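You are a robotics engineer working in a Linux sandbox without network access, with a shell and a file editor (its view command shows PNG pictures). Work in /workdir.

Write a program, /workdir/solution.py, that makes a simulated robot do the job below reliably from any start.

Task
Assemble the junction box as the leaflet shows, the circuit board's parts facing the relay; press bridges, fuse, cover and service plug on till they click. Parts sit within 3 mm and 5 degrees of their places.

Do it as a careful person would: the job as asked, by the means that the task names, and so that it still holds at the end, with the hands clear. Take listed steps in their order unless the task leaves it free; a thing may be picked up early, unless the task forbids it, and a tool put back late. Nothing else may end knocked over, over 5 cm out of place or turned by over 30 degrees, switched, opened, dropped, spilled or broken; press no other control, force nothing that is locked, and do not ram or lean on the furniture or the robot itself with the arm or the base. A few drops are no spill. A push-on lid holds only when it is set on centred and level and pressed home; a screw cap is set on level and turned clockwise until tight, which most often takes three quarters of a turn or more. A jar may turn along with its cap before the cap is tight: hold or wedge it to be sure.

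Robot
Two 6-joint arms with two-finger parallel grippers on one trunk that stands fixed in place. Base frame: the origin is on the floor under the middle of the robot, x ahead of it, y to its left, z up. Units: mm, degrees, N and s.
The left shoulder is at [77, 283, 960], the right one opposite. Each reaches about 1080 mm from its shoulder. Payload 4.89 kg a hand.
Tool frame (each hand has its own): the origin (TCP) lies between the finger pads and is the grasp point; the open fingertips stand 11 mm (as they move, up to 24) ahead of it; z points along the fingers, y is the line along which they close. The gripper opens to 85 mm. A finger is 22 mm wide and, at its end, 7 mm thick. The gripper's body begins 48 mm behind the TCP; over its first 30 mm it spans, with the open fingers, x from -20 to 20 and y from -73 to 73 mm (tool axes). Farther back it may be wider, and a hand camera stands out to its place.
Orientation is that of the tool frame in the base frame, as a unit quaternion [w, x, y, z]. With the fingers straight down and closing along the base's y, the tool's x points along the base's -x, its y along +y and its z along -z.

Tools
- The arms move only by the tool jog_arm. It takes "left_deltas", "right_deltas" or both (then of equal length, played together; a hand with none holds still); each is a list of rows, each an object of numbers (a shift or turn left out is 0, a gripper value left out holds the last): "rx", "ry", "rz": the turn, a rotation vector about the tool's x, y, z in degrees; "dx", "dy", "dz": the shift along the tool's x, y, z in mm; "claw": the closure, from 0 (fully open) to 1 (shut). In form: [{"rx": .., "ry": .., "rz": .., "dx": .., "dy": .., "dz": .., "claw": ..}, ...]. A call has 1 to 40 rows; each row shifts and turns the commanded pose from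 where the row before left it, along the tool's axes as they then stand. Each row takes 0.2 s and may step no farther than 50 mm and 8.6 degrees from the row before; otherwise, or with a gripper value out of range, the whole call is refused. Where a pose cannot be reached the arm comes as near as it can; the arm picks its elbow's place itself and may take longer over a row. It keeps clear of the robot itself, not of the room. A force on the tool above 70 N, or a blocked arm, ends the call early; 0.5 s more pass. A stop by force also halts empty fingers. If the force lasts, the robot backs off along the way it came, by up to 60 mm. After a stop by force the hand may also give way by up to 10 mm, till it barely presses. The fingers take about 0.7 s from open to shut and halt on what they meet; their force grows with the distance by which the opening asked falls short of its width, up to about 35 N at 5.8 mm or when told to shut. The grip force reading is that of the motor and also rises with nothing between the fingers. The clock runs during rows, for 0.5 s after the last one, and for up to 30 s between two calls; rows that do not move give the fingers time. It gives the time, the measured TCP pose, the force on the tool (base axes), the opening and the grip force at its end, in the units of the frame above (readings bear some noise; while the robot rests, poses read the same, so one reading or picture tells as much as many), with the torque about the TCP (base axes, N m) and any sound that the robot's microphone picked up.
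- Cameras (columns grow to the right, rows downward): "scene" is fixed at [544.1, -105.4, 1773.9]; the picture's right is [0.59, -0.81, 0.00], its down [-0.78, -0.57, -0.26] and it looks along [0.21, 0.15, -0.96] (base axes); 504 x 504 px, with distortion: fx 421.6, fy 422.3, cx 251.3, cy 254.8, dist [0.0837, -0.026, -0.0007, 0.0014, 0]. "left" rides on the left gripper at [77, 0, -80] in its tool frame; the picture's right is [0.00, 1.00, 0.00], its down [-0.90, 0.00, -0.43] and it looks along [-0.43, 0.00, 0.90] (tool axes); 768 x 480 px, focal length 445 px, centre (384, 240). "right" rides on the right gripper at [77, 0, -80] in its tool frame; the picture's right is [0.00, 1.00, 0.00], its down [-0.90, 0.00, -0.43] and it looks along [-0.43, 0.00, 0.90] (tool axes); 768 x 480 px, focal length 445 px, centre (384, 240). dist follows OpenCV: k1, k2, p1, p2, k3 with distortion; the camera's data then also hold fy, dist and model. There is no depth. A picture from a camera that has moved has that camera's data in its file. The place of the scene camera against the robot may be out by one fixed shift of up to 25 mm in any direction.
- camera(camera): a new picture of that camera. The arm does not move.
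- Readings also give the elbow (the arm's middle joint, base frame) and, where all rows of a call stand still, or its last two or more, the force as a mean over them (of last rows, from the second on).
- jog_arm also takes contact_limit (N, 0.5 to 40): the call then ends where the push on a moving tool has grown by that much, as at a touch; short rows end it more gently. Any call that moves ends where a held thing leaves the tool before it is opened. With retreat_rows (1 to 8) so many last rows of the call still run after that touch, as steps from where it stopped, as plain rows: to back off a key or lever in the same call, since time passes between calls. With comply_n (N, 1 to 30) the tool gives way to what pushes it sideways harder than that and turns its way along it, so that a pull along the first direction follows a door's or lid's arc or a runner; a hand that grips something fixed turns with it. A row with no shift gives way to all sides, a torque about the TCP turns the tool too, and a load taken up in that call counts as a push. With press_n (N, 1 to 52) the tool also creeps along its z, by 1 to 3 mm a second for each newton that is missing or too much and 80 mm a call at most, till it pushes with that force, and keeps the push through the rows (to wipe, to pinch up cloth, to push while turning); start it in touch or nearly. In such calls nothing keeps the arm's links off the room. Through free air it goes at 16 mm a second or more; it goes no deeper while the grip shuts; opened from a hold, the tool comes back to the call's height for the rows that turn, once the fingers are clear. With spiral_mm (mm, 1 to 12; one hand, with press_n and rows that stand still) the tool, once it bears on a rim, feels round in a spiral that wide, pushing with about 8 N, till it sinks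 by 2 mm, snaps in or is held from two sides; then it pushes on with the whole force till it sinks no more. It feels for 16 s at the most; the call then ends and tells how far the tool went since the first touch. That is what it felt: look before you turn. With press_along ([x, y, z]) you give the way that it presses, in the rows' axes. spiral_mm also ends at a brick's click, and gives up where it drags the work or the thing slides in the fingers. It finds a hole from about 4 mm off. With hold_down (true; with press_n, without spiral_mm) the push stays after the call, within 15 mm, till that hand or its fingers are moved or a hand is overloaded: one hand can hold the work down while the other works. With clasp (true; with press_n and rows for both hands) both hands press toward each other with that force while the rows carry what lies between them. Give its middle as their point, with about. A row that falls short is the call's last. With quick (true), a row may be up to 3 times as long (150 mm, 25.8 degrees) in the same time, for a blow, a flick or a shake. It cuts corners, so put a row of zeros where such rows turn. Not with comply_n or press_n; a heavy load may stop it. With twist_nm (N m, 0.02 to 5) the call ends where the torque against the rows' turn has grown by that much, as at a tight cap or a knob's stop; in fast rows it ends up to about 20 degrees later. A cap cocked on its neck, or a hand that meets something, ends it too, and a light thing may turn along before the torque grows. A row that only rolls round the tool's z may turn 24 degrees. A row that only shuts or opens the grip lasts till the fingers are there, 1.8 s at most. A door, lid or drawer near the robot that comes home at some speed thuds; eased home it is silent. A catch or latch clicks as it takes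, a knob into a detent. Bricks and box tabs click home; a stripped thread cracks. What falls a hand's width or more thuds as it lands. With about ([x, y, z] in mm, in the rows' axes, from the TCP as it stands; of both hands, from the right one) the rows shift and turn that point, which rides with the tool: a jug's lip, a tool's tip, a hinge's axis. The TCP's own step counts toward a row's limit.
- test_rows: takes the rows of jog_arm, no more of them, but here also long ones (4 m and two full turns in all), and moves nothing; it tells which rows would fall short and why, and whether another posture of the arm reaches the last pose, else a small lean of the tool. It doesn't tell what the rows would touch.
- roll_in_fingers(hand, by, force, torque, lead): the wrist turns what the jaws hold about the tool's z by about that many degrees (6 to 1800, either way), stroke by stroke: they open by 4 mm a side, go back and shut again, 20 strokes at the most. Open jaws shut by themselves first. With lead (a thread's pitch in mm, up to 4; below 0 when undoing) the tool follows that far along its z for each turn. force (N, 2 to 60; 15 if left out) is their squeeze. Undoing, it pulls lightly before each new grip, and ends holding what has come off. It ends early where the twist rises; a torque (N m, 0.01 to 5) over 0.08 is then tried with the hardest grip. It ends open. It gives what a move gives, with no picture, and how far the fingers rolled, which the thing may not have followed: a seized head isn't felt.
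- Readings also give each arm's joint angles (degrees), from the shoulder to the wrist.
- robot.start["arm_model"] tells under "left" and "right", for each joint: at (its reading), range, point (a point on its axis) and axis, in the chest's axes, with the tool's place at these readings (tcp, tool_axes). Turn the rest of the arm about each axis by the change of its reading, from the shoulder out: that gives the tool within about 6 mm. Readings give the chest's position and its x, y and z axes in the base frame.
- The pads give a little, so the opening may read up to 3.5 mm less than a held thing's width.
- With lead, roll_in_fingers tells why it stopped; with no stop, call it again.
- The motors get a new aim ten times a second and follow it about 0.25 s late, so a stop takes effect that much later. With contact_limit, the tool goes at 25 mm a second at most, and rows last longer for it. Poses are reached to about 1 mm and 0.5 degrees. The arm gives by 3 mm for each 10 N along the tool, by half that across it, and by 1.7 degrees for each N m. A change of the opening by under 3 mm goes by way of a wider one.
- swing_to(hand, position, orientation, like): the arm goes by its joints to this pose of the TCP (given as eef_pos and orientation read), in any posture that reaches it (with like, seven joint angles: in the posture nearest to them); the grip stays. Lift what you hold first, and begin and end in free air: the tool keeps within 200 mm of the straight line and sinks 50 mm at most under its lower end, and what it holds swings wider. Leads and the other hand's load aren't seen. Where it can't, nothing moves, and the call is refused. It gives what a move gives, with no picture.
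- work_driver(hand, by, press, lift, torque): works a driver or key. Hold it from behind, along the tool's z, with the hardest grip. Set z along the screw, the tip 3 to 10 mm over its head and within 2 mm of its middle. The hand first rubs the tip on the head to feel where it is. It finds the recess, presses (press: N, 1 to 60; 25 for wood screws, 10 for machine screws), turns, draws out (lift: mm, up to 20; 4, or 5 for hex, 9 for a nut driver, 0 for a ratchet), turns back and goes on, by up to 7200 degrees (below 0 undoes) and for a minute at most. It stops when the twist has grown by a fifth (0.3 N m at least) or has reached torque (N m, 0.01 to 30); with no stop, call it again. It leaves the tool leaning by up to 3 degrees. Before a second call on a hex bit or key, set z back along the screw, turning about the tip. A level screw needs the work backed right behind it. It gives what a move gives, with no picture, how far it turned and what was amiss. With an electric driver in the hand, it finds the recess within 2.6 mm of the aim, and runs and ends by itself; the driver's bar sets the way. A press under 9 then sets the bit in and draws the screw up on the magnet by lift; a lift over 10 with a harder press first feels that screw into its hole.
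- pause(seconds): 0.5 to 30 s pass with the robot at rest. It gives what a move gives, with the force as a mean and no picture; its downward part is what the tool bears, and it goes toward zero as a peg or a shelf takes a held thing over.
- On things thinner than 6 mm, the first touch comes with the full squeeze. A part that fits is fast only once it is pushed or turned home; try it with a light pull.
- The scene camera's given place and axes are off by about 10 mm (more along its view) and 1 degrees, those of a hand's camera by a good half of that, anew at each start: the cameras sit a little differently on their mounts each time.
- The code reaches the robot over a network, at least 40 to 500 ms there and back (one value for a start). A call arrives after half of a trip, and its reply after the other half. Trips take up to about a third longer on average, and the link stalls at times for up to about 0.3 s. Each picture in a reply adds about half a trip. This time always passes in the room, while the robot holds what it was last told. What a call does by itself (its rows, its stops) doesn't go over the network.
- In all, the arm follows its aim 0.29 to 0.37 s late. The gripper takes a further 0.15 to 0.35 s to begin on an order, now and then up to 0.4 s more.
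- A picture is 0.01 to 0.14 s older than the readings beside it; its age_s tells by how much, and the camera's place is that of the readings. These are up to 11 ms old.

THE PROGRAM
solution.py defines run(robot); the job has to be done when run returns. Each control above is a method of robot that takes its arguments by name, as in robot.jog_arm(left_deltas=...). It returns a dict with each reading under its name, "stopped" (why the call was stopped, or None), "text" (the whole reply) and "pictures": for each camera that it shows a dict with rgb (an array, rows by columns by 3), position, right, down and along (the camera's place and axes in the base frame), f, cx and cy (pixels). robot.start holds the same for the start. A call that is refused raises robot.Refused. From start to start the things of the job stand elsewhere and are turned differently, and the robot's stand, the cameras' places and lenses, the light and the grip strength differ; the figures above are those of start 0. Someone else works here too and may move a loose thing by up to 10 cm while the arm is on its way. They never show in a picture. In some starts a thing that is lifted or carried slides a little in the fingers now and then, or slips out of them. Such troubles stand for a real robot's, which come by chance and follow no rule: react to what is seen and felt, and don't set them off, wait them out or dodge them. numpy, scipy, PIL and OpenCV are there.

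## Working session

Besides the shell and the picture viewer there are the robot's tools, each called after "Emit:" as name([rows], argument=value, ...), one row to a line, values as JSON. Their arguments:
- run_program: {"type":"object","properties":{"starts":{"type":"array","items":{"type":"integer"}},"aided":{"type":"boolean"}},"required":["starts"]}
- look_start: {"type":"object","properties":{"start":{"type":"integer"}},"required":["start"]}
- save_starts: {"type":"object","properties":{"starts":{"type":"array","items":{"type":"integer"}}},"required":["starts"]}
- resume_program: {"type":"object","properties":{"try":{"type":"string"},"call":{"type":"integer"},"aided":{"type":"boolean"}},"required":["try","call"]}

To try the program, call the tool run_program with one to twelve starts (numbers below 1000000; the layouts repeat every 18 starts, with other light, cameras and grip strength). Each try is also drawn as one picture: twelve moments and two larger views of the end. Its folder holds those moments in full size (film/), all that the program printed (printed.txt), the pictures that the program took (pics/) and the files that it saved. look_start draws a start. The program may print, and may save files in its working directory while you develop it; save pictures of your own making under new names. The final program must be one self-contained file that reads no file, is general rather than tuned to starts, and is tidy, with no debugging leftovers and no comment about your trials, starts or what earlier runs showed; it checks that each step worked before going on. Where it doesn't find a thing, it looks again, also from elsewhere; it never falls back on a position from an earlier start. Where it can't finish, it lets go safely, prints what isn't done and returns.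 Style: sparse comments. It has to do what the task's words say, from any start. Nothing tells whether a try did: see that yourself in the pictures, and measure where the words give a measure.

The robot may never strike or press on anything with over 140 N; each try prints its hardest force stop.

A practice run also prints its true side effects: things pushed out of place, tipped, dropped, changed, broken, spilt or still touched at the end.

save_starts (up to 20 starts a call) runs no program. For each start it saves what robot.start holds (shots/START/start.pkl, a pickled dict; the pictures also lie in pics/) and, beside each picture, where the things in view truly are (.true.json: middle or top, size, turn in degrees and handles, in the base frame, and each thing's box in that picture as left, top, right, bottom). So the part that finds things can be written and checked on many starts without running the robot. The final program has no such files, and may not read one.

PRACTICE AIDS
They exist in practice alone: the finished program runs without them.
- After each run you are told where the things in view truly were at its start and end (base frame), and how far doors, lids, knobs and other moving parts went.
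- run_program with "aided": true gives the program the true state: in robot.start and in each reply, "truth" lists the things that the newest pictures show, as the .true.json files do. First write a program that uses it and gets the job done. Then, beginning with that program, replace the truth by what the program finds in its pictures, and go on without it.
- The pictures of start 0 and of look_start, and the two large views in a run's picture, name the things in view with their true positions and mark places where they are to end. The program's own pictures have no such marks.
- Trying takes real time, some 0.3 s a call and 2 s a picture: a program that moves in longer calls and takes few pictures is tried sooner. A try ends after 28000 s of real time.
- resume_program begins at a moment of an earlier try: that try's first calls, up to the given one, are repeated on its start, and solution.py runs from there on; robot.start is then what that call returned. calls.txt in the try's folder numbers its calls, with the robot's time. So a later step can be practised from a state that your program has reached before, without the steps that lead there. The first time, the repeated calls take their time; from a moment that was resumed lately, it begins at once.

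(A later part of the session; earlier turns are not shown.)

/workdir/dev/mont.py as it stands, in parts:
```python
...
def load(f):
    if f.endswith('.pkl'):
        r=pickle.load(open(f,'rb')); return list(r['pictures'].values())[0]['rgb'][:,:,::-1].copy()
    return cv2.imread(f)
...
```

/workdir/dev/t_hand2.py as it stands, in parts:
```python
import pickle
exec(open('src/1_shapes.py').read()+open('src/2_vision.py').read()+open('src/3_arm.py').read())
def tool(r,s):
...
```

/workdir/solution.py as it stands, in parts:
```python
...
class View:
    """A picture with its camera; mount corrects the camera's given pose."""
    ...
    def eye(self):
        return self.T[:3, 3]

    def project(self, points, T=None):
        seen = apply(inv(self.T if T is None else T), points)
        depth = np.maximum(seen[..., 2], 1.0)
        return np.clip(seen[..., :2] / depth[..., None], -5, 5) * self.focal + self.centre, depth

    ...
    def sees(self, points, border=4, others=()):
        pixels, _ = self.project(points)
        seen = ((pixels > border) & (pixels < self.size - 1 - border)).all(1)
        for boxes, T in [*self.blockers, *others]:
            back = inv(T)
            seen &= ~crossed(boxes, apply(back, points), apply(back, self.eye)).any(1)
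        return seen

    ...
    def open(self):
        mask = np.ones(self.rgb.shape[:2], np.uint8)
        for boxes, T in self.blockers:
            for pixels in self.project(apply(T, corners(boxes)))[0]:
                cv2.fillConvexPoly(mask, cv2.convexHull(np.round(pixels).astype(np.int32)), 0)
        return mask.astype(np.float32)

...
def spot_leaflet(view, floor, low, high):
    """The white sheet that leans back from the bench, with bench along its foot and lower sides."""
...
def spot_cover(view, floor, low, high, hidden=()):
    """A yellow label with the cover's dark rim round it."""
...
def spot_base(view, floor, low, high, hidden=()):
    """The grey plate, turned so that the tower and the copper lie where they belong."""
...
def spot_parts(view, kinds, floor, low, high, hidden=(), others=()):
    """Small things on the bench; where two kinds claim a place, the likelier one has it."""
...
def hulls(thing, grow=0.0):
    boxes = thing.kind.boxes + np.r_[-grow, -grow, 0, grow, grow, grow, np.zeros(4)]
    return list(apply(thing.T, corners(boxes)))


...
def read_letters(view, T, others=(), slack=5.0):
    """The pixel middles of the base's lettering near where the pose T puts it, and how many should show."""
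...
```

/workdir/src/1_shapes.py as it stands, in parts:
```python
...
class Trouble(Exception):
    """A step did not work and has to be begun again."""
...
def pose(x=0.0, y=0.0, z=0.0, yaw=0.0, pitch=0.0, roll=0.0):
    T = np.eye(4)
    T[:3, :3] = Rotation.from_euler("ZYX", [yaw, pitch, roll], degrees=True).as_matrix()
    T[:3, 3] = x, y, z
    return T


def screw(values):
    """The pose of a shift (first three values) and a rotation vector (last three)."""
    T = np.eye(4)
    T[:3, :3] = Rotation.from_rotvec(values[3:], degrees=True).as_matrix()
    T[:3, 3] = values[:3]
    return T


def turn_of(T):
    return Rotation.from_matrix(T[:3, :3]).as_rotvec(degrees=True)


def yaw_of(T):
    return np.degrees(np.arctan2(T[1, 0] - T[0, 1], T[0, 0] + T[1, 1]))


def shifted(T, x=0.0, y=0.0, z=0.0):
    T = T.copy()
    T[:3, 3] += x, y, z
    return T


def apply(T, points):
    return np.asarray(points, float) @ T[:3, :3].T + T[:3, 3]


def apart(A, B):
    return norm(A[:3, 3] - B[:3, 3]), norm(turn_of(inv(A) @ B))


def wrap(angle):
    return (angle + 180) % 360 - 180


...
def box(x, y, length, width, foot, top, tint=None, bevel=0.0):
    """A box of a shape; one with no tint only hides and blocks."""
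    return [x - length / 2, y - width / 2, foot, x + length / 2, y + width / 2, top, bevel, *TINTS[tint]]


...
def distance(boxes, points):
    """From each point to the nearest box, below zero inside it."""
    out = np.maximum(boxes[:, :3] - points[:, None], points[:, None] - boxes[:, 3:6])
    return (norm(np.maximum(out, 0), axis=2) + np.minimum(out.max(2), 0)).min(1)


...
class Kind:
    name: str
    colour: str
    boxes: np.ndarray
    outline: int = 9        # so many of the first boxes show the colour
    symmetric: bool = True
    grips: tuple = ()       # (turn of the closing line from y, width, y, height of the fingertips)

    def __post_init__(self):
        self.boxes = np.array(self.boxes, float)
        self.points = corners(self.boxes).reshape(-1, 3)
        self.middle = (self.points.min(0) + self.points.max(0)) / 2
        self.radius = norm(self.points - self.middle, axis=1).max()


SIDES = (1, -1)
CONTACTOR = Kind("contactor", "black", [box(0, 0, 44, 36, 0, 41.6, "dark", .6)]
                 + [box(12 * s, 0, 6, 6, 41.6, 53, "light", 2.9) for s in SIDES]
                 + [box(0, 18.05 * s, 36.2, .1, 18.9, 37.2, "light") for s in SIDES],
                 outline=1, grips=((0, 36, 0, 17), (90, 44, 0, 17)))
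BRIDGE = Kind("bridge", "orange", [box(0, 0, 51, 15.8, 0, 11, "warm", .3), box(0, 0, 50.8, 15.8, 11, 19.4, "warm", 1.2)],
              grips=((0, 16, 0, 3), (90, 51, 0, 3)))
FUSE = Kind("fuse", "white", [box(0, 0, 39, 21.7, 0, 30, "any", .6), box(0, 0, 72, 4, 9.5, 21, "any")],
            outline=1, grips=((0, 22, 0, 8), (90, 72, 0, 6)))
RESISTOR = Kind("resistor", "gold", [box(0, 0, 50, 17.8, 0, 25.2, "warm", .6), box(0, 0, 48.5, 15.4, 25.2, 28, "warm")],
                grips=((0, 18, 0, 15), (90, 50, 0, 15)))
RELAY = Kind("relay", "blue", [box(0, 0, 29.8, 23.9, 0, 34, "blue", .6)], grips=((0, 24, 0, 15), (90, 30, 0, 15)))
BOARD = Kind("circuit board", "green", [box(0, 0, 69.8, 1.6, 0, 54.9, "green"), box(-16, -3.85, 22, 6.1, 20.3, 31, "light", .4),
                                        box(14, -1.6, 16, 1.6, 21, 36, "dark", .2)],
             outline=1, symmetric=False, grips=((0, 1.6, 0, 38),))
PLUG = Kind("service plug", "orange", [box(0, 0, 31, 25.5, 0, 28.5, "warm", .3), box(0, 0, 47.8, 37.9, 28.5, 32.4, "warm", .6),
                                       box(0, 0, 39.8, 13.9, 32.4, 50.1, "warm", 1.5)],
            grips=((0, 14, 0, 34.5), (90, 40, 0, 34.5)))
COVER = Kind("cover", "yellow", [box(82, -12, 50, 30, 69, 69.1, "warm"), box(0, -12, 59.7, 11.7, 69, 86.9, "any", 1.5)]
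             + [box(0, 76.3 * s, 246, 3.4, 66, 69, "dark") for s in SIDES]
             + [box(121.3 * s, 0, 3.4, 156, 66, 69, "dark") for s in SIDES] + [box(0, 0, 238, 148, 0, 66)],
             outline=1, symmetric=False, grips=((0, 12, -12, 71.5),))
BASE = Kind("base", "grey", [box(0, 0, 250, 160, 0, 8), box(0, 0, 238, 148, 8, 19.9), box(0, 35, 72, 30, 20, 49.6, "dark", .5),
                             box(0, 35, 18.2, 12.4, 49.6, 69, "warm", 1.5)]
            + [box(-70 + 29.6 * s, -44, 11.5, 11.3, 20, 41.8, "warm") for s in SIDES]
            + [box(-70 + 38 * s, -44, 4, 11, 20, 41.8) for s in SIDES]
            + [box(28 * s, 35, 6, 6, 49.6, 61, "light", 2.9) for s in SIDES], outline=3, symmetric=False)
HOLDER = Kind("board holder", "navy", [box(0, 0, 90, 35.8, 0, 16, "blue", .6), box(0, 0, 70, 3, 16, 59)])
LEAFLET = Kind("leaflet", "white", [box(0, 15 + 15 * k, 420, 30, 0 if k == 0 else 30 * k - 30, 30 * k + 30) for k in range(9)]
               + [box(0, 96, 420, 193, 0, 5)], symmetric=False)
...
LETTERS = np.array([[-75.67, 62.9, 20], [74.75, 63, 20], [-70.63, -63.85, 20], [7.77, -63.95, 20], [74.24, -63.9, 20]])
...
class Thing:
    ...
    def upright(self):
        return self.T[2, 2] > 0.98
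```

```bash
cd /workdir; python3 - <<'E'
s=open('src/1_shapes.py').read()
s=s.replace("grips: tuple = ()       # (turn of the closing line from y, width, y, height of the fingertips)","grips: tuple = ()       # (turn of the closing line from y, width, y, foot and top of the faces to hold)")
s=s.replace("((0, 36, 0, 17), (90, 44, 0, 17))","((0, 36, 0, 17, 41), (90, 44, 0, 17, 41))")
s=s.replace("((0, 16, 0, 3), (90, 51, 0, 3))","((0, 16, 0, 3, 19), (90, 51, 0, 3, 19))")
s=s.replace("((0, 22, 0, 8), (90, 72, 0, 6))","((0, 22, 0, 7, 30), (90, 72, 0, 6, 21))")
s=s.replace("((0, 18, 0, 15), (90, 50, 0, 15))","((0, 18, 0, 15, 26), (90, 50, 0, 15, 26))")
s=s.replace("((0, 24, 0, 15), (90, 30, 0, 15))","((0, 24, 0, 15, 34), (90, 30, 0, 15, 34))")
s=s.replace("((0, 1.6, 0, 38),)","((0, 1.6, 0, 38, 55),)")
s=s.replace("((0, 14, 0, 34.5), (90, 40, 0, 34.5))","((0, 14, 0, 34.5, 50), (90, 40, 0, 34.5, 50))")
s=s.replace("((0, 12, -12, 71.5),)","((0, 12, -12, 71.5, 87),)")
s=s.replace("""        self.radius = norm(self.points - self.middle, axis=1).max()
""","""        self.radius = norm(self.points - self.middle, axis=1).max()

    @cached_property
    def skin(self):
        \"\"\"Points spread over the surface, as balls of no size.\"\"\"
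        points = np.array([p for b in self.boxes for p in product(*(np.linspace(b[k], b[k + 3], int((b[k + 3] - b[k]) / 22 + 2))
                                                                    for k in range(3)))])
        points = points[distance(self.boxes, points) > -0.1]
        return np.c_[points, np.zeros(len(points))]
""")
s=s.replace("""        return self.T[2, 2] > 0.98
""","""        return self.T[2, 2] > 0.98


@dataclass(eq=False)
class Seat:
    name: str
    kind: Kind
    T: np.ndarray           # on the base
    entry: float            # the height over the seat at which the part is first guided
    clicks: bool = False


SEATS = (Seat("contactor K1", CONTACTOR, pose(-75, 35, 8), 12), Seat("contactor K2", CONTACTOR, pose(75, 35, 8), 12),
         Seat("bridge at K1", BRIDGE, pose(-45.5, 35, 49.6), 11.5, True), Seat("bridge at K2", BRIDGE, pose(45.5, 35, 49.6), 11.5, True),
         Seat("fuse", FUSE, pose(-70, -44, 20), 12.5, True),
         Seat("resistor", RESISTOR, pose(75, -44, 8), 12), Seat("relay", RELAY, pose(8, -44, 8), 12),
         Seat("circuit board", BOARD, pose(0, -5, 8), 12),
         Seat("cover", COVER, pose(0, 0, 8), 12, True), Seat("service plug", PLUG, pose(0, 35, 49.6), 27.5, True))
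""")
open('src/1_shapes.py','w').write(s)
E
cat > src/3_arm.py <<'E'


# ---------------------------------------------------------------- the arms

CAMERA = np.array([[0, -0.903, -0.43, 77], [1, 0, 0, 0], [0, -0.43, 0.903, -80], [0, 0, 0, 1]], float)
WIDEST = 85.0


def fingertip(gap):
    """How far the fingertips stand ahead of the TCP."""
    return 24.1 - 55 * (1 - np.sqrt(1 - ((gap / 2 - 5) / 58) ** 2))


def finger_boxes(gap):
    tip = fingertip(gap)
    return np.array([box(0, s * (gap / 2 + out), length, width, tip - back, tip - front) for s in SIDES
                     for out, length, width, back, front in ((3.5, 23.5, 9, 39, -1), (10.5, 16, 8, 40, 5), (16, 33, 36, 70, 37))])


def hand_balls(gap):
    """Balls (x, y, z, radius) that cover the fingers, the gripper, its camera and the wrist."""
    finger = ([[x, 3.6, -back, 3.7] for x in (-7.5, 0, 7.5) for back in (3.6, 11, 19, 27)]
              + [[x, 10, -back, 3.7] for x in (-3.5, 3.5) for back in (9.5, 17, 25)]
              + [[-6, 9, -42, 10], [6, 9, -42, 10], [0, 26, -53, 10]])
    return np.array([[x, s * (gap / 2 + y), fingertip(gap) + z, radius] for s in SIDES for x, y, z, radius in finger]
                    + [[0, y, -67, 21] for y in (-53, -26, 0, 26, 53)]
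                    + [[82, 0, -98, 30], [55, 0, -115, 16], [-42, 0, -103, 27],
                       [0, 0, -125, 40], [0, 0, -165, 42], [0, 0, -205, 46], [0, 0, -255, 62]])


def downward(yaw, tilt=0.0):
    """The tool pointing down, leaning by tilt away from its camera."""
    return pose(yaw=yaw, pitch=180 - tilt)


def aimed(target, yaw, tilt, reach):
    """The tool's pose at which its camera looks at a point from that far."""
    camera = downward(yaw, tilt) @ CAMERA
    return shifted(downward(yaw, tilt), *(target - camera[:3, 2] * reach - camera[:3, 3]))


def lean_and_yaw(T):
    axis = np.cross([0, 0, -1], T[:3, 2])
    lean = axis / max(norm(axis), 1e-9) * np.degrees(np.arctan2(norm(axis), -T[2, 2]))
    return lean, yaw_of(screw([0, 0, 0, *-lean]) @ T @ downward(0))


class Arm:
    def __init__(self, robot, side, readings):
        self.robot, self.side, self.readings = robot, side, readings
        model = robot.start["arm_model"][side]
        points, axes = np.array(model["point"]), np.array(model["axis"])
        self.shoulder = points[0] + robot.start["chest position"]
        self.upper = norm(np.cross(points[3] - points[1], axes[1]))
        self.fore = norm(np.cross(points[4] - points[3], axes[1]))
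        self.offset = (points[6] - points[0]) @ axes[1]
        self.wrist = abs((points[6] - points[5]) @ axes[5])
        self.length = (np.array(model["tcp"]) - points[5]) @ -np.array([0, 0, 1.0])
        self.outward = np.sign(self.shoulder[1])
        self.rest = pose(420, 480 * self.outward, 1080) @ downward(0)
        self.mount = np.eye(4)
        self.aim = self.T       # the commanded pose
        self.held = None        # a Thing in the tool's frame

    @property
    def T(self):
        w, x, y, z = self.readings[self.side + "_orientation"]
        return shifted(screw([0, 0, 0, *Rotation.from_quat([x, y, z, w]).as_rotvec(degrees=True)]), *self.readings[self.side + "_eef_pos"])

    @property
    def gap(self):
        return float(np.clip(self.readings[self.side + "_finger_gap"], 0, WIDEST))

    @property
    def force(self):
        return np.array(self.readings[self.side + "_ft_force"])

    def posture(self, T):
        """The distance from shoulder to wrist, the last joint's angle and the arm's heading."""
        centre = T[:3, 3] - self.length * T[:3, 2] - self.shoulder
        heading = np.arctan2(centre[1], centre[0]) - np.arcsin(np.clip(self.offset / np.hypot(*centre[:2]), -1, 1))
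        ahead = np.array([np.cos(heading), np.sin(heading), 0])
        link = T[2, 2] * ahead - [0, 0, T[:3, 2] @ ahead]
        link /= -norm(link)
        wrist = centre - self.wrist * link
        return np.hypot(wrist @ ahead, wrist[2]), np.degrees(np.arctan2(-link @ T[:3, 1], -link @ T[:3, 0])), np.degrees(heading)

    def reaches(self, T, spare=0.0):
        stretch, roll, _ = self.posture(T)
        return 230 < stretch < self.upper + self.fore - 6 - spare and abs(roll) < 172 - spare / 2

    def line(self, A, B, shares):
        """Poses between two, turning the way round that the last joint allows."""
        (lean_a, yaw_a), (lean_b, yaw_b) = lean_and_yaw(A), lean_and_yaw(B)
        swing = sum(self.posture(B)[1:]) - sum(self.posture(A)[1:])
        turn = swing + wrap(yaw_b - yaw_a - swing)
        return [screw([*(A[:3, 3] + s * (B[:3, 3] - A[:3, 3])), *(lean_a + s * (lean_b - lean_a))]) @ downward(yaw_a + s * turn)
                for s in shares]

    def steps(self, A, B, shift, turn):
        """How many steps of this size the line takes."""
        poses = self.line(A, B, np.linspace(0, 1, 5))
        return max(apart(A, B)[0] / shift, sum(apart(*pair)[1] for pair in zip(poses, poses[1:])) / turn)

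    def call(self, rows, **options):
        reply = self.robot.jog_arm(**{self.side + "_deltas": rows}, **options)
        self.readings.update(reply)
        return reply

    def follow(self, poses, **options):
        """Runs through the poses; gives the reply of the last call."""
        while True:
            rows = []
            for T in poses[:40]:
                step, self.aim = inv(self.aim) @ T, T
                rows.append(dict(zip(("dx", "dy", "dz", "rx", "ry", "rz"), map(float, [*step[:3, 3], *turn_of(step)]))))
            reply, poses = self.call(rows, **options), poses[40:]
            if reply["stopped"] or apart(self.aim, self.T)[0] > 15:
                self.aim = self.T
                return reply
            if not poses:
                return reply

    def travel(self, waypoints, speed=40.0):
        poses, start = [], self.aim
        for goal in waypoints:
            count = int(self.steps(start, goal, speed, 7.5) + 3)
            pace = np.minimum(np.minimum(np.arange(count) + 1, (count - np.arange(count)) * 0.9), 3)
            poses += self.line(start, goal, np.cumsum(pace) / pace.sum())
            start = goal
        reply = self.follow(poses + poses[-1:])
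        if reply["stopped"] or apart(start, self.T)[0] > 15:
            raise Trouble(f"the {self.side} arm was stopped: {reply['stopped']}")

    def settle(self, goal):
        """A short move in free air that ends free of the drift that relative rows gather."""
        if apart(self.aim, goal)[0] > 12:
            self.travel([goal], 20)
        x, y, z, w = Rotation.from_matrix(goal[:3, :3]).as_quat().tolist()
        try:
            reply = self.robot.swing_to(hand=self.side, position=goal[:3, 3].tolist(), orientation=[w, x, y, z],
                                        like=self.readings[self.side + "_joint angles"])
            self.readings.update(reply)
            self.aim = self.T if reply["stopped"] else goal
        except self.robot.Refused as refusal:
            log("swing refused", refusal)  #D
            self.aim = self.T
            reply = self.creep(goal, 3)
        if reply["stopped"]:
            raise Trouble(f"the {self.side} arm was stopped: {reply['stopped']}")

    def creep(self, goal, step, limit=None):
        """A slow straight move; with limit it ends at a touch of that force."""
        start, count = self.aim, int(self.steps(self.aim, goal, step, 2.0)) + 1
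        reply = self.follow(self.line(start, goal, np.arange(1, count + 1) / count), **({"contact_limit": limit} if limit else {}))
        if "on the row's line" in (reply["stopped"] or ""):
            way = goal[:3, 3] - start[:3, 3]
            self.aim, = self.line(start, goal, [(self.T[:3, 3] - start[:3, 3]) @ way / max(way @ way, 1e-6)])
        return reply

    def open_to(self, gap):
        return self.call([{"claw": float(np.clip(1 - gap / WIDEST, 0, 1))}])

    def look(self):
        view = View(self.robot.camera(camera=self.side)["pictures"][self.side], self.mount)
        view.tool = self.T
        view.blockers = [(finger_boxes(self.gap), view.tool)]
        keep(self, view)  #D
        return view
E
cat > src/4_job.py <<'E'


# ---------------------------------------------------------------- what stands on the bench

SMALL = (CONTACTOR, BRIDGE, FUSE, RESISTOR, RELAY, PLUG, HOLDER)
REACH = np.array([330.0, -750.0]), np.array([1200.0, 750.0])
BENCH_GUESS = 740.0


class Bench:
    """The things seen so far, and the room that they leave."""

    def __init__(self):
        self.floor = BENCH_GUESS
        self.base = None
        self.loose = []
        self.fitted = {}        # seat: the part's pose on the base

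    @property
    def things(self):
        fitted = [Thing(seat.kind, self.base.T @ T) for seat, T in self.fitted.items()]
        return [thing for thing in (self.base, *fitted, *self.loose) if thing]

    def shapes(self, but=()):
        return [(thing.kind.boxes, thing.T) for thing in self.things if thing not in but and thing.kind is not COVER]

    def all_of(self, kind):
        return sorted((thing for thing in self.loose if thing.kind is kind), key=lambda thing: -thing.score)

    def room(self, poses, balls, but=(), floor=True):
        """The least distance between balls that ride on these poses and anything else."""
        centres = np.vstack([apply(T, balls[:, :3]) for T in poses])
        radii = np.tile(balls[:, 3], len(poses))
        least = (centres[:, 2] - radii).min() - self.floor if floor else np.inf
        for thing in self.things:
            near = norm(centres - thing.middle, axis=1) < thing.kind.radius + radii + 30
            if near.any() and thing not in but:
                least = min(least, (distance(thing.kind.boxes, apply(inv(thing.T), centres[near])) - radii[near]).min() - thing.blur)
        return least

    def note(self, view, seen, kinds):
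        """Takes in what a picture shows, and doubts what it should show but does not."""
        for old in [thing for thing in self.loose if thing.kind in kinds]:
            again = [new for new in seen if new.kind is old.kind and norm(new.middle - old.middle) < 0.5 * old.kind.radius + 5]
            if again:
                new = again[0]
                seen.remove(new)
                if new.score > old.score - 0.15:
                    old.T = new.T
                old.score = max(old.score, new.score)
            elif view.sees(apply(old.T, old.kind.points), 12, self.shapes([old])).all():
                old.score -= 0.25
        self.loose = [thing for thing in self.loose if thing.score > 0.4] + seen

    def note_large(self, view):
        seen = spot_leaflet(view, self.floor, *REACH)
        for leaflet in seen:
            leaflet.blur = 8
        self.loose = [thing for thing in self.loose if thing.kind is not LEAFLET] + sorted(
            self.all_of(LEAFLET) + seen, key=lambda thing: -thing.score)[:1]
        hidden = [hull for thing in self.all_of(LEAFLET) for hull in hulls(thing, 10)]
        if all(seat.kind is not COVER for seat in self.fitted):
            self.note(view, spot_cover(view, self.floor, *REACH, hidden), [COVER])
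        return spot_base(view, self.floor, *REACH, hidden)

    def note_small(self, view, low, high, kinds=SMALL):
        hidden = [hull for thing in self.things if thing.kind not in SMALL or thing not in self.loose for hull in hulls(thing, 3)]
        seen = spot_parts(view, kinds, self.floor, low, high, hidden)
        inside = [thing for thing in self.loose if thing.kind in kinds and (thing.middle[:2] > low + 40).all() and (thing.middle[:2] < high - 40).all()]
        outside = [thing for thing in self.loose if thing.kind in kinds and thing not in inside]
        scores = [thing.score for thing in outside]
        self.note(view, seen, kinds)
        for thing, score in zip(outside, scores):
            thing.score = max(thing.score, score)
            if thing not in self.loose:
                self.loose.append(thing)


# ---------------------------------------------------------------- ways to hold a part

@dataclass
class Grip:
    T: np.ndarray           # the tool's pose on the part
    width: float
    depth: float            # from the fingertips to the part's top
    cost: float


def grips(kind):
    found = []
    for (rank, (turn, width, y, foot, top)), flip, tilt in product(enumerate(kind.grips), (0, 180), (0, 8, -8, 16, -16, 24, -24, 32, -32, 40, -40)):
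        tip = foot + 11 * abs(np.sin(np.radians(tilt)))
        middle = (tip + top) / 2
        T = pose(0, y, middle, turn + flip) @ downward(0, tilt) @ pose(z=(middle - tip) / np.cos(np.radians(tilt)) - fingertip(width))
        depth = -apply(inv(T), kind.points)[:, 2].min() + fingertip(width)
        found.append(Grip(T, width, depth, abs(tilt) + 2 * (tilt < 0) + 25 * rank))
    return sorted(found, key=lambda grip: grip.cost)


@dataclass
class Plan:
    arm: Arm
    grip: Grip
    opening: float
    goal: np.ndarray        # the part's pose: on the base if direct, else on the bench
    direct: bool
    cost: float


# ---------------------------------------------------------------- the job

class Job:
    def __init__(self, robot):
        readings = dict(robot.start)
        self.arms = [Arm(robot, side, readings) for side in ("left", "right")]
        self.bench = Bench()

    # ------------------------------------------------------------ moving

    def route(self, arm, goal):
        """Waypoints up, over and down to the goal, as low as the things on the way allow."""
        balls = hand_balls(arm.gap)
        if arm.held:
            balls = np.vstack([balls, np.c_[apply(arm.held.T, arm.held.kind.skin[:, :3]), arm.held.kind.skin[:, 3]]])
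        start, margin = arm.aim, 12.0
        needs = [min(margin, self.bench.room([T], balls) - 1.5) for T in (start, goal)]

        def clear(A, B, need):
            poses = arm.line(A, B, np.linspace(0, 1, int(arm.steps(A, B, 10, 5)) + 2))
            return all(arm.reaches(T) for T in poses[1:]) and self.bench.room(poses, balls) >= need

        def raised(T, level, slant):
            inward = (arm.shoulder - T[:3, 3]) * [1, 1, 0]
            return shifted(T, *(level - T[2, 3]) * (slant * inward / norm(inward) + [0, 0, 1]))

        if clear(start, goal, max(min(needs), 4) if apart(start, goal)[0] < 130 else margin):
            return [goal]
        for back, rise, slant in sorted(product((0, 90, 180, 280), (0, 15, 30, 50, 75, 105, 140, 190, 260), (0, 0.7)),
                                        key=lambda way: 0.4 * way[0] + way[1] + 20 * way[2]):
            level = max(start[2, 3], goal[2, 3]) + rise
            points = [start, raised(start, level, slant), raised(goal, level, slant), goal]
            if back:
                points.insert(2, shifted(arm.line(*points[1:3], [0.5])[0], x=-back))
            if all(clear(A, B, need) for A, B, need in zip(points, points[1:], [needs[0], *[margin] * (len(points) - 3), needs[1]])):
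                return [B for A, B in zip(points, points[1:]) if max(apart(A, B)) > 0.01]
        raise Trouble(f"no free way for the {arm.side} arm")

    def move(self, arm, goal):
        for other in self.arms:
            if other is not arm and apart(other.aim, other.rest)[0] > 30:
                other.travel(self.route(other, other.rest))
        arm.travel(self.route(arm, goal), 30 if arm.held else 42)

    # ------------------------------------------------------------ looking round

    def overview(self):
        """Pictures of the whole bench, from high over it."""
        views = []
        for arm in self.arms:
            for x, y, tilt in ((560, 390, -20), (740, 390, -5), (740, 130, -5), (560, 130, -20)):
                T = aimed(np.array([x, y * arm.outward, self.bench.floor + 420]), 0, tilt, 0)
                self.move(arm, T)
                views.append((arm, arm.look()))
        return views

    def survey(self):
        bench = self.bench
        for arm in self.arms:
            arm.travel([arm.rest])
        views = self.overview()
        bases = [base for _, view in views for base in bench.note_large(view)]
        if not bases:
            raise Trouble("the base was not found")
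        bench.base = max(bases, key=lambda base: base.score)
        self.calibrate()
        bench.loose = []
        for arm, view in views:
            view.T = view.given @ arm.mount
            bench.note_large(view)
        for _, view in views:
            bench.note_small(view, *REACH)
        log_things(bench)  #D

    def calibrate(self):
        """Finds how the hand cameras sit, and the base's pose, from its lettering seen from all round."""
        bench, views = self.bench, []
        for arm in self.arms[::-1]:
            target = apply(bench.base.T, [0, 0, 20])
            heading = arm.posture(shifted(downward(0), *target))[2]
            for turn, tilts, reach in ((0, (-22,), 340), (0, (18,), 260), (-80, (0, -20), 250), (-150, (-22, -35), 270),
                                       (80, (12, -5, -20), 300), (150, (-5, -22, -35), 250)):
                for tilt in tilts:
                    T = aimed(target, heading + turn, tilt, reach)
                    if arm.reaches(T, 10) and bench.room([T], hand_balls(WIDEST)) > 30:
                        self.move(arm, T)
                        views.append((arm, arm.look()))
                        break
        guess, x = bench.base.T, np.zeros(16)
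        scales = np.array([8, 8, 8, .6, .6, .6] * 2 + [20, 20, 20, 5])

        def solution(x):
            return {arm: screw(x[6 * k:6 * k + 6]) for k, arm in enumerate(self.arms)}, guess @ pose(*x[12:])

        def misses(x):
            mounts, base = solution(x)
            return np.concatenate([(view.project(apply(base, LETTERS[k]), view.given @ mounts[arm])[0] - pixel) / 0.4
                                   for arm, view, k, pixel in seen] + [x / scales])

        for slack in (26, 5):
            seen = [(arm, view, *letter) for arm, view in views for letter in read_letters(view, bench.base.T, slack=slack)[0].items()]
            if min(sum(sight[0] is arm for sight in seen) for arm in self.arms) < 8:
                raise Trouble("the base's lettering was not read")
            result = least_squares(misses, x, loss="soft_l1", x_scale=scales)
            x = result.x
            mounts, bench.base.T = solution(x)
            for arm, view in views:
                arm.mount = mounts[arm]
                view.T = view.given @ arm.mount
        log("calibration", len(views), len(seen), x.round(2), "rms", (0.4 * result.fun[:-16].std()).round(2))  #D
        if np.median(abs(result.fun[:-16])) > 2:
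            raise Trouble("the pictures of the base do not agree")
        bench.floor = bench.base.T[2, 3]

    # ------------------------------------------------------------ planning

    def takes(self, arm, grip, T, but):
        """The opening with which the arm can take a part at T or let go of it there, if any."""
        tool = T @ grip.T
        if arm.reaches(tool, 4) and arm.reaches(shifted(tool, z=45), 2):
            poses = [tool @ pose(z=-back) for back in (0, 10, 25, 45, 70)]
            for play in (18, 12, 7):
                gap = min(grip.width + play, WIDEST)
                if self.bench.room(poses, hand_balls(gap), but, floor=False) > 2 and self.bench.room(poses[:1], hand_balls(gap)[-12:], but) > 5:
                    return gap
        return None

    def direct_plans(self, thing, T, seat, most):
        for arm, grip in product(self.arms, grips(thing.kind)):
            if grip.cost <= most and (opening := self.takes(arm, grip, T, [thing])):
                for goal in [seat.T @ pose(yaw=turn) for turn in ((0, 180) if thing.kind.symmetric else (0,))]:
                    if self.takes(arm, grip, self.bench.base.T @ goal, [thing]):
                        ends = [arm.posture(P @ grip.T) for P in (T, self.bench.base.T @ goal)]
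                        strain = sum(max(stretch - 700, 0) / 15 + abs(roll) / 60 for stretch, roll, _ in ends) + abs(ends[0][1] - ends[1][1]) / 60
                        yield Plan(arm, grip, opening, goal, True, grip.cost + strain + (grip.width + 18 - opening) / 2)

    def plan(self, thing, seat):
        """Straight to the seat if an arm can do that, else by way of a free place on the bench."""
        plans = list(self.direct_plans(thing, thing.T, seat, 45 if thing.kind is BOARD else 18))
        if plans:
            return min(plans, key=lambda plan: plan.cost)
        picks = [(arm, grip, opening) for grip, arm in product(grips(thing.kind), self.arms)
                 if (opening := self.takes(arm, grip, thing.T, [thing]))]
        ball = np.array([[0, 0, 20, thing.kind.radius]])
        places = [pose(x, y, self.bench.floor) for x, y in product(range(480, 841, 40), range(-440, 441, 40))]
        places = [P for P in places if self.bench.room([P], ball, [thing], floor=False) > 29]
        places.sort(key=lambda P: apart(P, thing.T)[0] + 0.7 * apart(P, self.bench.base.T)[0])
        for (arm, grip, opening), place, turn in product(picks[:6], places[:60], (0, 45, -45, 90, -90)):
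            goal = place @ pose(yaw=yaw_of(thing.T) + turn)
            if self.takes(arm, grip, goal, [thing]) and any(plan.cost < 12 for plan in self.direct_plans(thing, goal, seat, 0)):
                return Plan(arm, grip, opening, goal, False, grip.cost + 50)
        return None
E
cat > dev/devlib.py <<'E'


import pickle as _pk, time as _time
_STATE = {"n": 0, "meta": [], "robot": None, "truth": {}}
np.set_printoptions(suppress=True, linewidth=200, precision=2)


def log(*a):
    print(*[round(float(x), 2) if isinstance(x, (float, np.floating)) else x for x in a], flush=True)


def brief(T):
    return np.r_[T[:3, 3], Rotation.from_matrix(T[:3, :3]).as_euler("ZYX", degrees=True)].round(1)


def log_things(bench):
    for t in bench.things:
        log("   thing", t.kind.name, brief(t.T), t.score)


def keep(arm, view):
    job = _STATE.get("job")
    _STATE["meta"].append(dict(side=arm.side, given=view.given, mount=arm.mount, tool=view.tool, gap=arm.gap, focal=view.focal,
                               held=arm.held and (arm.held.kind.name, arm.held.T), clock=arm.readings["clock"],
                               floor=job and job.bench.floor,
                               things=job and [(t.kind.name, t.T, t.score) for t in job.bench.things]))
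    log(f"      [look {len(_STATE['meta']) - 1} at {arm.readings['clock']}]")
    _pk.dump(_STATE["meta"], open("meta.pkl", "wb"))
E
cat > dev/build.py <<'E'
import sys,glob,re
final='final' in sys.argv
extra=[a for a in sys.argv[1:] if a.endswith('.py')]
s=''.join(open(f).read() for f in sorted(glob.glob('/workdir/src/*.py')))
if final:
    s=''.join(l for l in s.splitlines(True) if not l.rstrip().endswith('#D')).replace(' as refusal:',':')
else:
    s+=open('/workdir/dev/devlib.py').read()
s+=''.join('\n\n'+open(f).read() for f in extra)
compile(s,'solution.py','exec')
open('/workdir/solution.py' if 'lib' not in sys.argv else '/workdir/dev/lib.py','w').write(s); print(len(s.splitlines()),'lines')
E
cat > dev/t_plan.py <<'E'
import sys,pickle,json,time
from lib import *
N={'junction box base':BASE,'black contactor':CONTACTOR,'blue relay':RELAY,'gold resistor':RESISTOR,'green circuit board':BOARD,'board holder':HOLDER,'white fuse':FUSE,'copper bridge':BRIDGE,'clear cover':COVER,'orange service plug':PLUG,'leaflet':LEAFLET}
class R: pass
def world(i):
    r=R(); r.start=pickle.load(open(f'shots/{i}/start.pkl','rb')); job=Job(r); b=job.bench; seen={}
    for k in range(i,78,18):
      for cam in ('scene','left','right'):
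        for t in json.load(open(f'shots/{k}/pics/000_{cam}.true.json'))['things']:
            if t['name'] in N: seen[t['name'],round(t['centre'][0]/8),round(t['centre'][1]/8)]=t
    for t in seen.values():
        k=N[t['name']]; T=pose(*t['centre'][:2],740,t['yaw'])
        if k is LEAFLET: T=T@pose(y=-t['size'][1]/2)
        if k is BOARD: continue
        if k is HOLDER: b.loose.append(Thing(BOARD,T@pose(z=4),1)); 
        if k is BASE: b.base=Thing(k,T)
        else: b.loose.append(Thing(k,T,1,8*(k is LEAFLET)))
    return job
if __name__=='__main__':
  for i in map(int,sys.argv[1:]):
    job=world(i); b=job.bench; out=[]; t0=time.time()
    for seat in SEATS:
        if seat.kind is BOARD: h=b.all_of(HOLDER)[0]; b.loose.remove(h)
        c=[(job.plan(t,seat),t) for t in b.all_of(seat.kind)]
        ok=[x for x in c if x[0]]
        if not ok: out.append(f'{seat.name[:5]}:NONE{c[0][1].T[:2,3].round() if c else ""}'); continue
        p,t=min(ok,key=lambda x:x[0].cost); out.append(f"{seat.name[:3]}:{p.arm.side[0]}{p.grip.cost:.0f}{'' if p.direct else '*'}{'' if p.opening>=p.grip.width+18 else '/%d'%(p.opening-p.grip.width)}")
        b.loose.remove(t); b.fitted[seat]=seat.T
    print(i,*out,round(time.time()-t0,1))
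E
python3 dev/build.py lib; OMP_NUM_THREADS=1 python3 dev/t_plan.py $(seq 0 17)
```

```text
1035 lines
0 con:l0 con:r24* bri:l0 bri:r0* fus:l0 res:l42* rel:r8 circu:NONE[970. 422.] cov:l0 ser:l0 1.7
1 con:r0 con:r8 bri:r0 bri:r8 fus:r0 res:r8 rel:l0 cir:l0 cov:l0 ser:l0 0.6
2 con:l0 con:r0 bri:l0 bri:r0 fus:r0 res:r0 rel:r0 cir:l0 cov:l0 ser:l0 1.5
3 con:r0 con:l0 bri:l0 bri:l0 fus:r0 res:l0 rel:r0 cir:l0 cov:l0 ser:l0 1.1
4 con:r0* con:r41* bri:l0 bri:r8 fus:l0 res:r0 rel:r0 cir:l0 cov:l0 ser:l0 1.1
5 con:l0 con:l0 bri:l0 bri:l0 fus:r0 res:r0 rel:r0 cir:l0 cov:l0 ser:l0 0.7
6 con:l0 con:r0 bri:l0 bri:r0 fus:l0 res:l0 rel:l0 cir:l0 cov:l0 ser:l0 0.9
7 con:r0 con:r0 bri:r0 bri:r0 fus:r0 res:l0 rel:l0 cir:l0 cov:l0 ser:r0 0.9
8 con:r0 con:r8 bri:l0 bri:r0 fus:r0 res:r0 rel:r0 cir:l0 cov:l0 ser:l0 0.6
9 con:r0 con:r0 bri:r0 bri:r0 fus:l0 res:l0 rel:l0 cir:l0 cov:l0 ser:l0 0.7
10 con:r0 con:l0 bri:r0 bri:l0 fus:r0 res:r0 rel:r0 cir:l0 cov:l0 ser:r0 0.8
11 con:r0 con:r0 bri:r0 bri:r0 fus:r0 res:r0 rel:r0 cir:l0 cov:l0 ser:r0 0.8
12 con:r0 con:r0 bri:r0 bri:r0 fus:l16 res:r0 rel:r0 cir:l0 cov:l0 ser:l0 0.6
13 con:r0* conta:NONE[1058.  -75.] bri:l0 bri:l0 fus:r0 res:l0 rel:r0 cir:l0 cov:l0 ser:l0 0.7Traceback (most recent call last):
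  File "/workdir/dev/t_plan.py", line 23, in <module>
    if seat.kind is BOARD: h=b.all_of(HOLDER)[0]; b.loose.remove(h)
                             ~~~~~~~~~~~~~~~~^^^
IndexError: list index out of range
```

```bash
cd /workdir; cat > tmp/x.py <<'E'
import sys; sys.path.insert(0,'dev')
from t_plan import *
for i in range(18):
    j=world(i); print(i,len(j.bench.loose),[ (t.kind.name[:4],t.T[:2,3].round().tolist(),round(yaw_of(t.T))) for t in j.bench.things if min(norm(t.T[:2,3]-a.shoulder[:2]) for a in j.arms)>900 or t.kind is LEAFLET])
j=world(13); t=max(j.bench.all_of(CONTACTOR),key=lambda t:t.T[0,3]); a=j.arms[1]
for turn in (0,90,180,270):
  for tilt in (40,48,56,64,-40,-48,-56,-64):
    T=t.T@pose(z=30,yaw=turn)@downward(0,tilt)@pose(z=-18)
    if a.posture(T)[0]<830: print(turn,tilt,np.round(a.posture(T)),j.bench.room([T],hand_balls(54)[-12:],[t]).round())
E
OMP_NUM_THREADS=1 python3 tmp/x.py
```

```text
0 11 [('cont', [951.0, -40.0], -104), ('resi', [1015.0, -11.0], 151), ('circ', [970.0, 422.0], -87), ('boar', [970.0, 422.0], -87)]
1 11 []
2 12 [('leaf', [840.0, -13.0], -93)]
3 11 []
4 11 [('cont', [942.0, -30.0], 93)]
5 11 []
6 12 [('leaf', [864.0, 177.0], -90)]
7 12 [('leaf', [858.0, 100.0], -92)]
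8 11 [('cont', [951.0, -160.0], -10), ('rela', [957.0, -333.0], 105)]
9 12 [('leaf', [875.0, 181.0], -88)]
10 12 [('leaf', [907.0, -30.0], -95)]
11 11 []
12 11 [('fuse', [916.0, 11.0], 103)]
13 12 [('cont', [1058.0, -75.0], 35), ('leaf', [966.0, 197.0], -90)]
14 9 [('cont', [973.0, -32.0], 170), ('cont', [966.0, -115.0], 98)]
15 9 []
16 11 [('fuse', [913.0, 15.0], 97), ('circ', [916.0, 134.0], -124), ('boar', [916.0, 134.0], -124)]
17 12 [('leaf', [848.0, -36.0], -89)]
0 40 [808.  22.   8.] 23.0
0 48 [795.  20.   7.] 17.0
0 56 [789.  17.   6.] -3.0
0 64 [791.  14.   5.] -23.0
180 -40 [ 808. -158.    8.] 23.0
180 -48 [ 795. -160.    7.] 30.0
180 -56 [ 789. -163.    6.] 34.0
180 -64 [ 791. -166.    5.] 18.0
```

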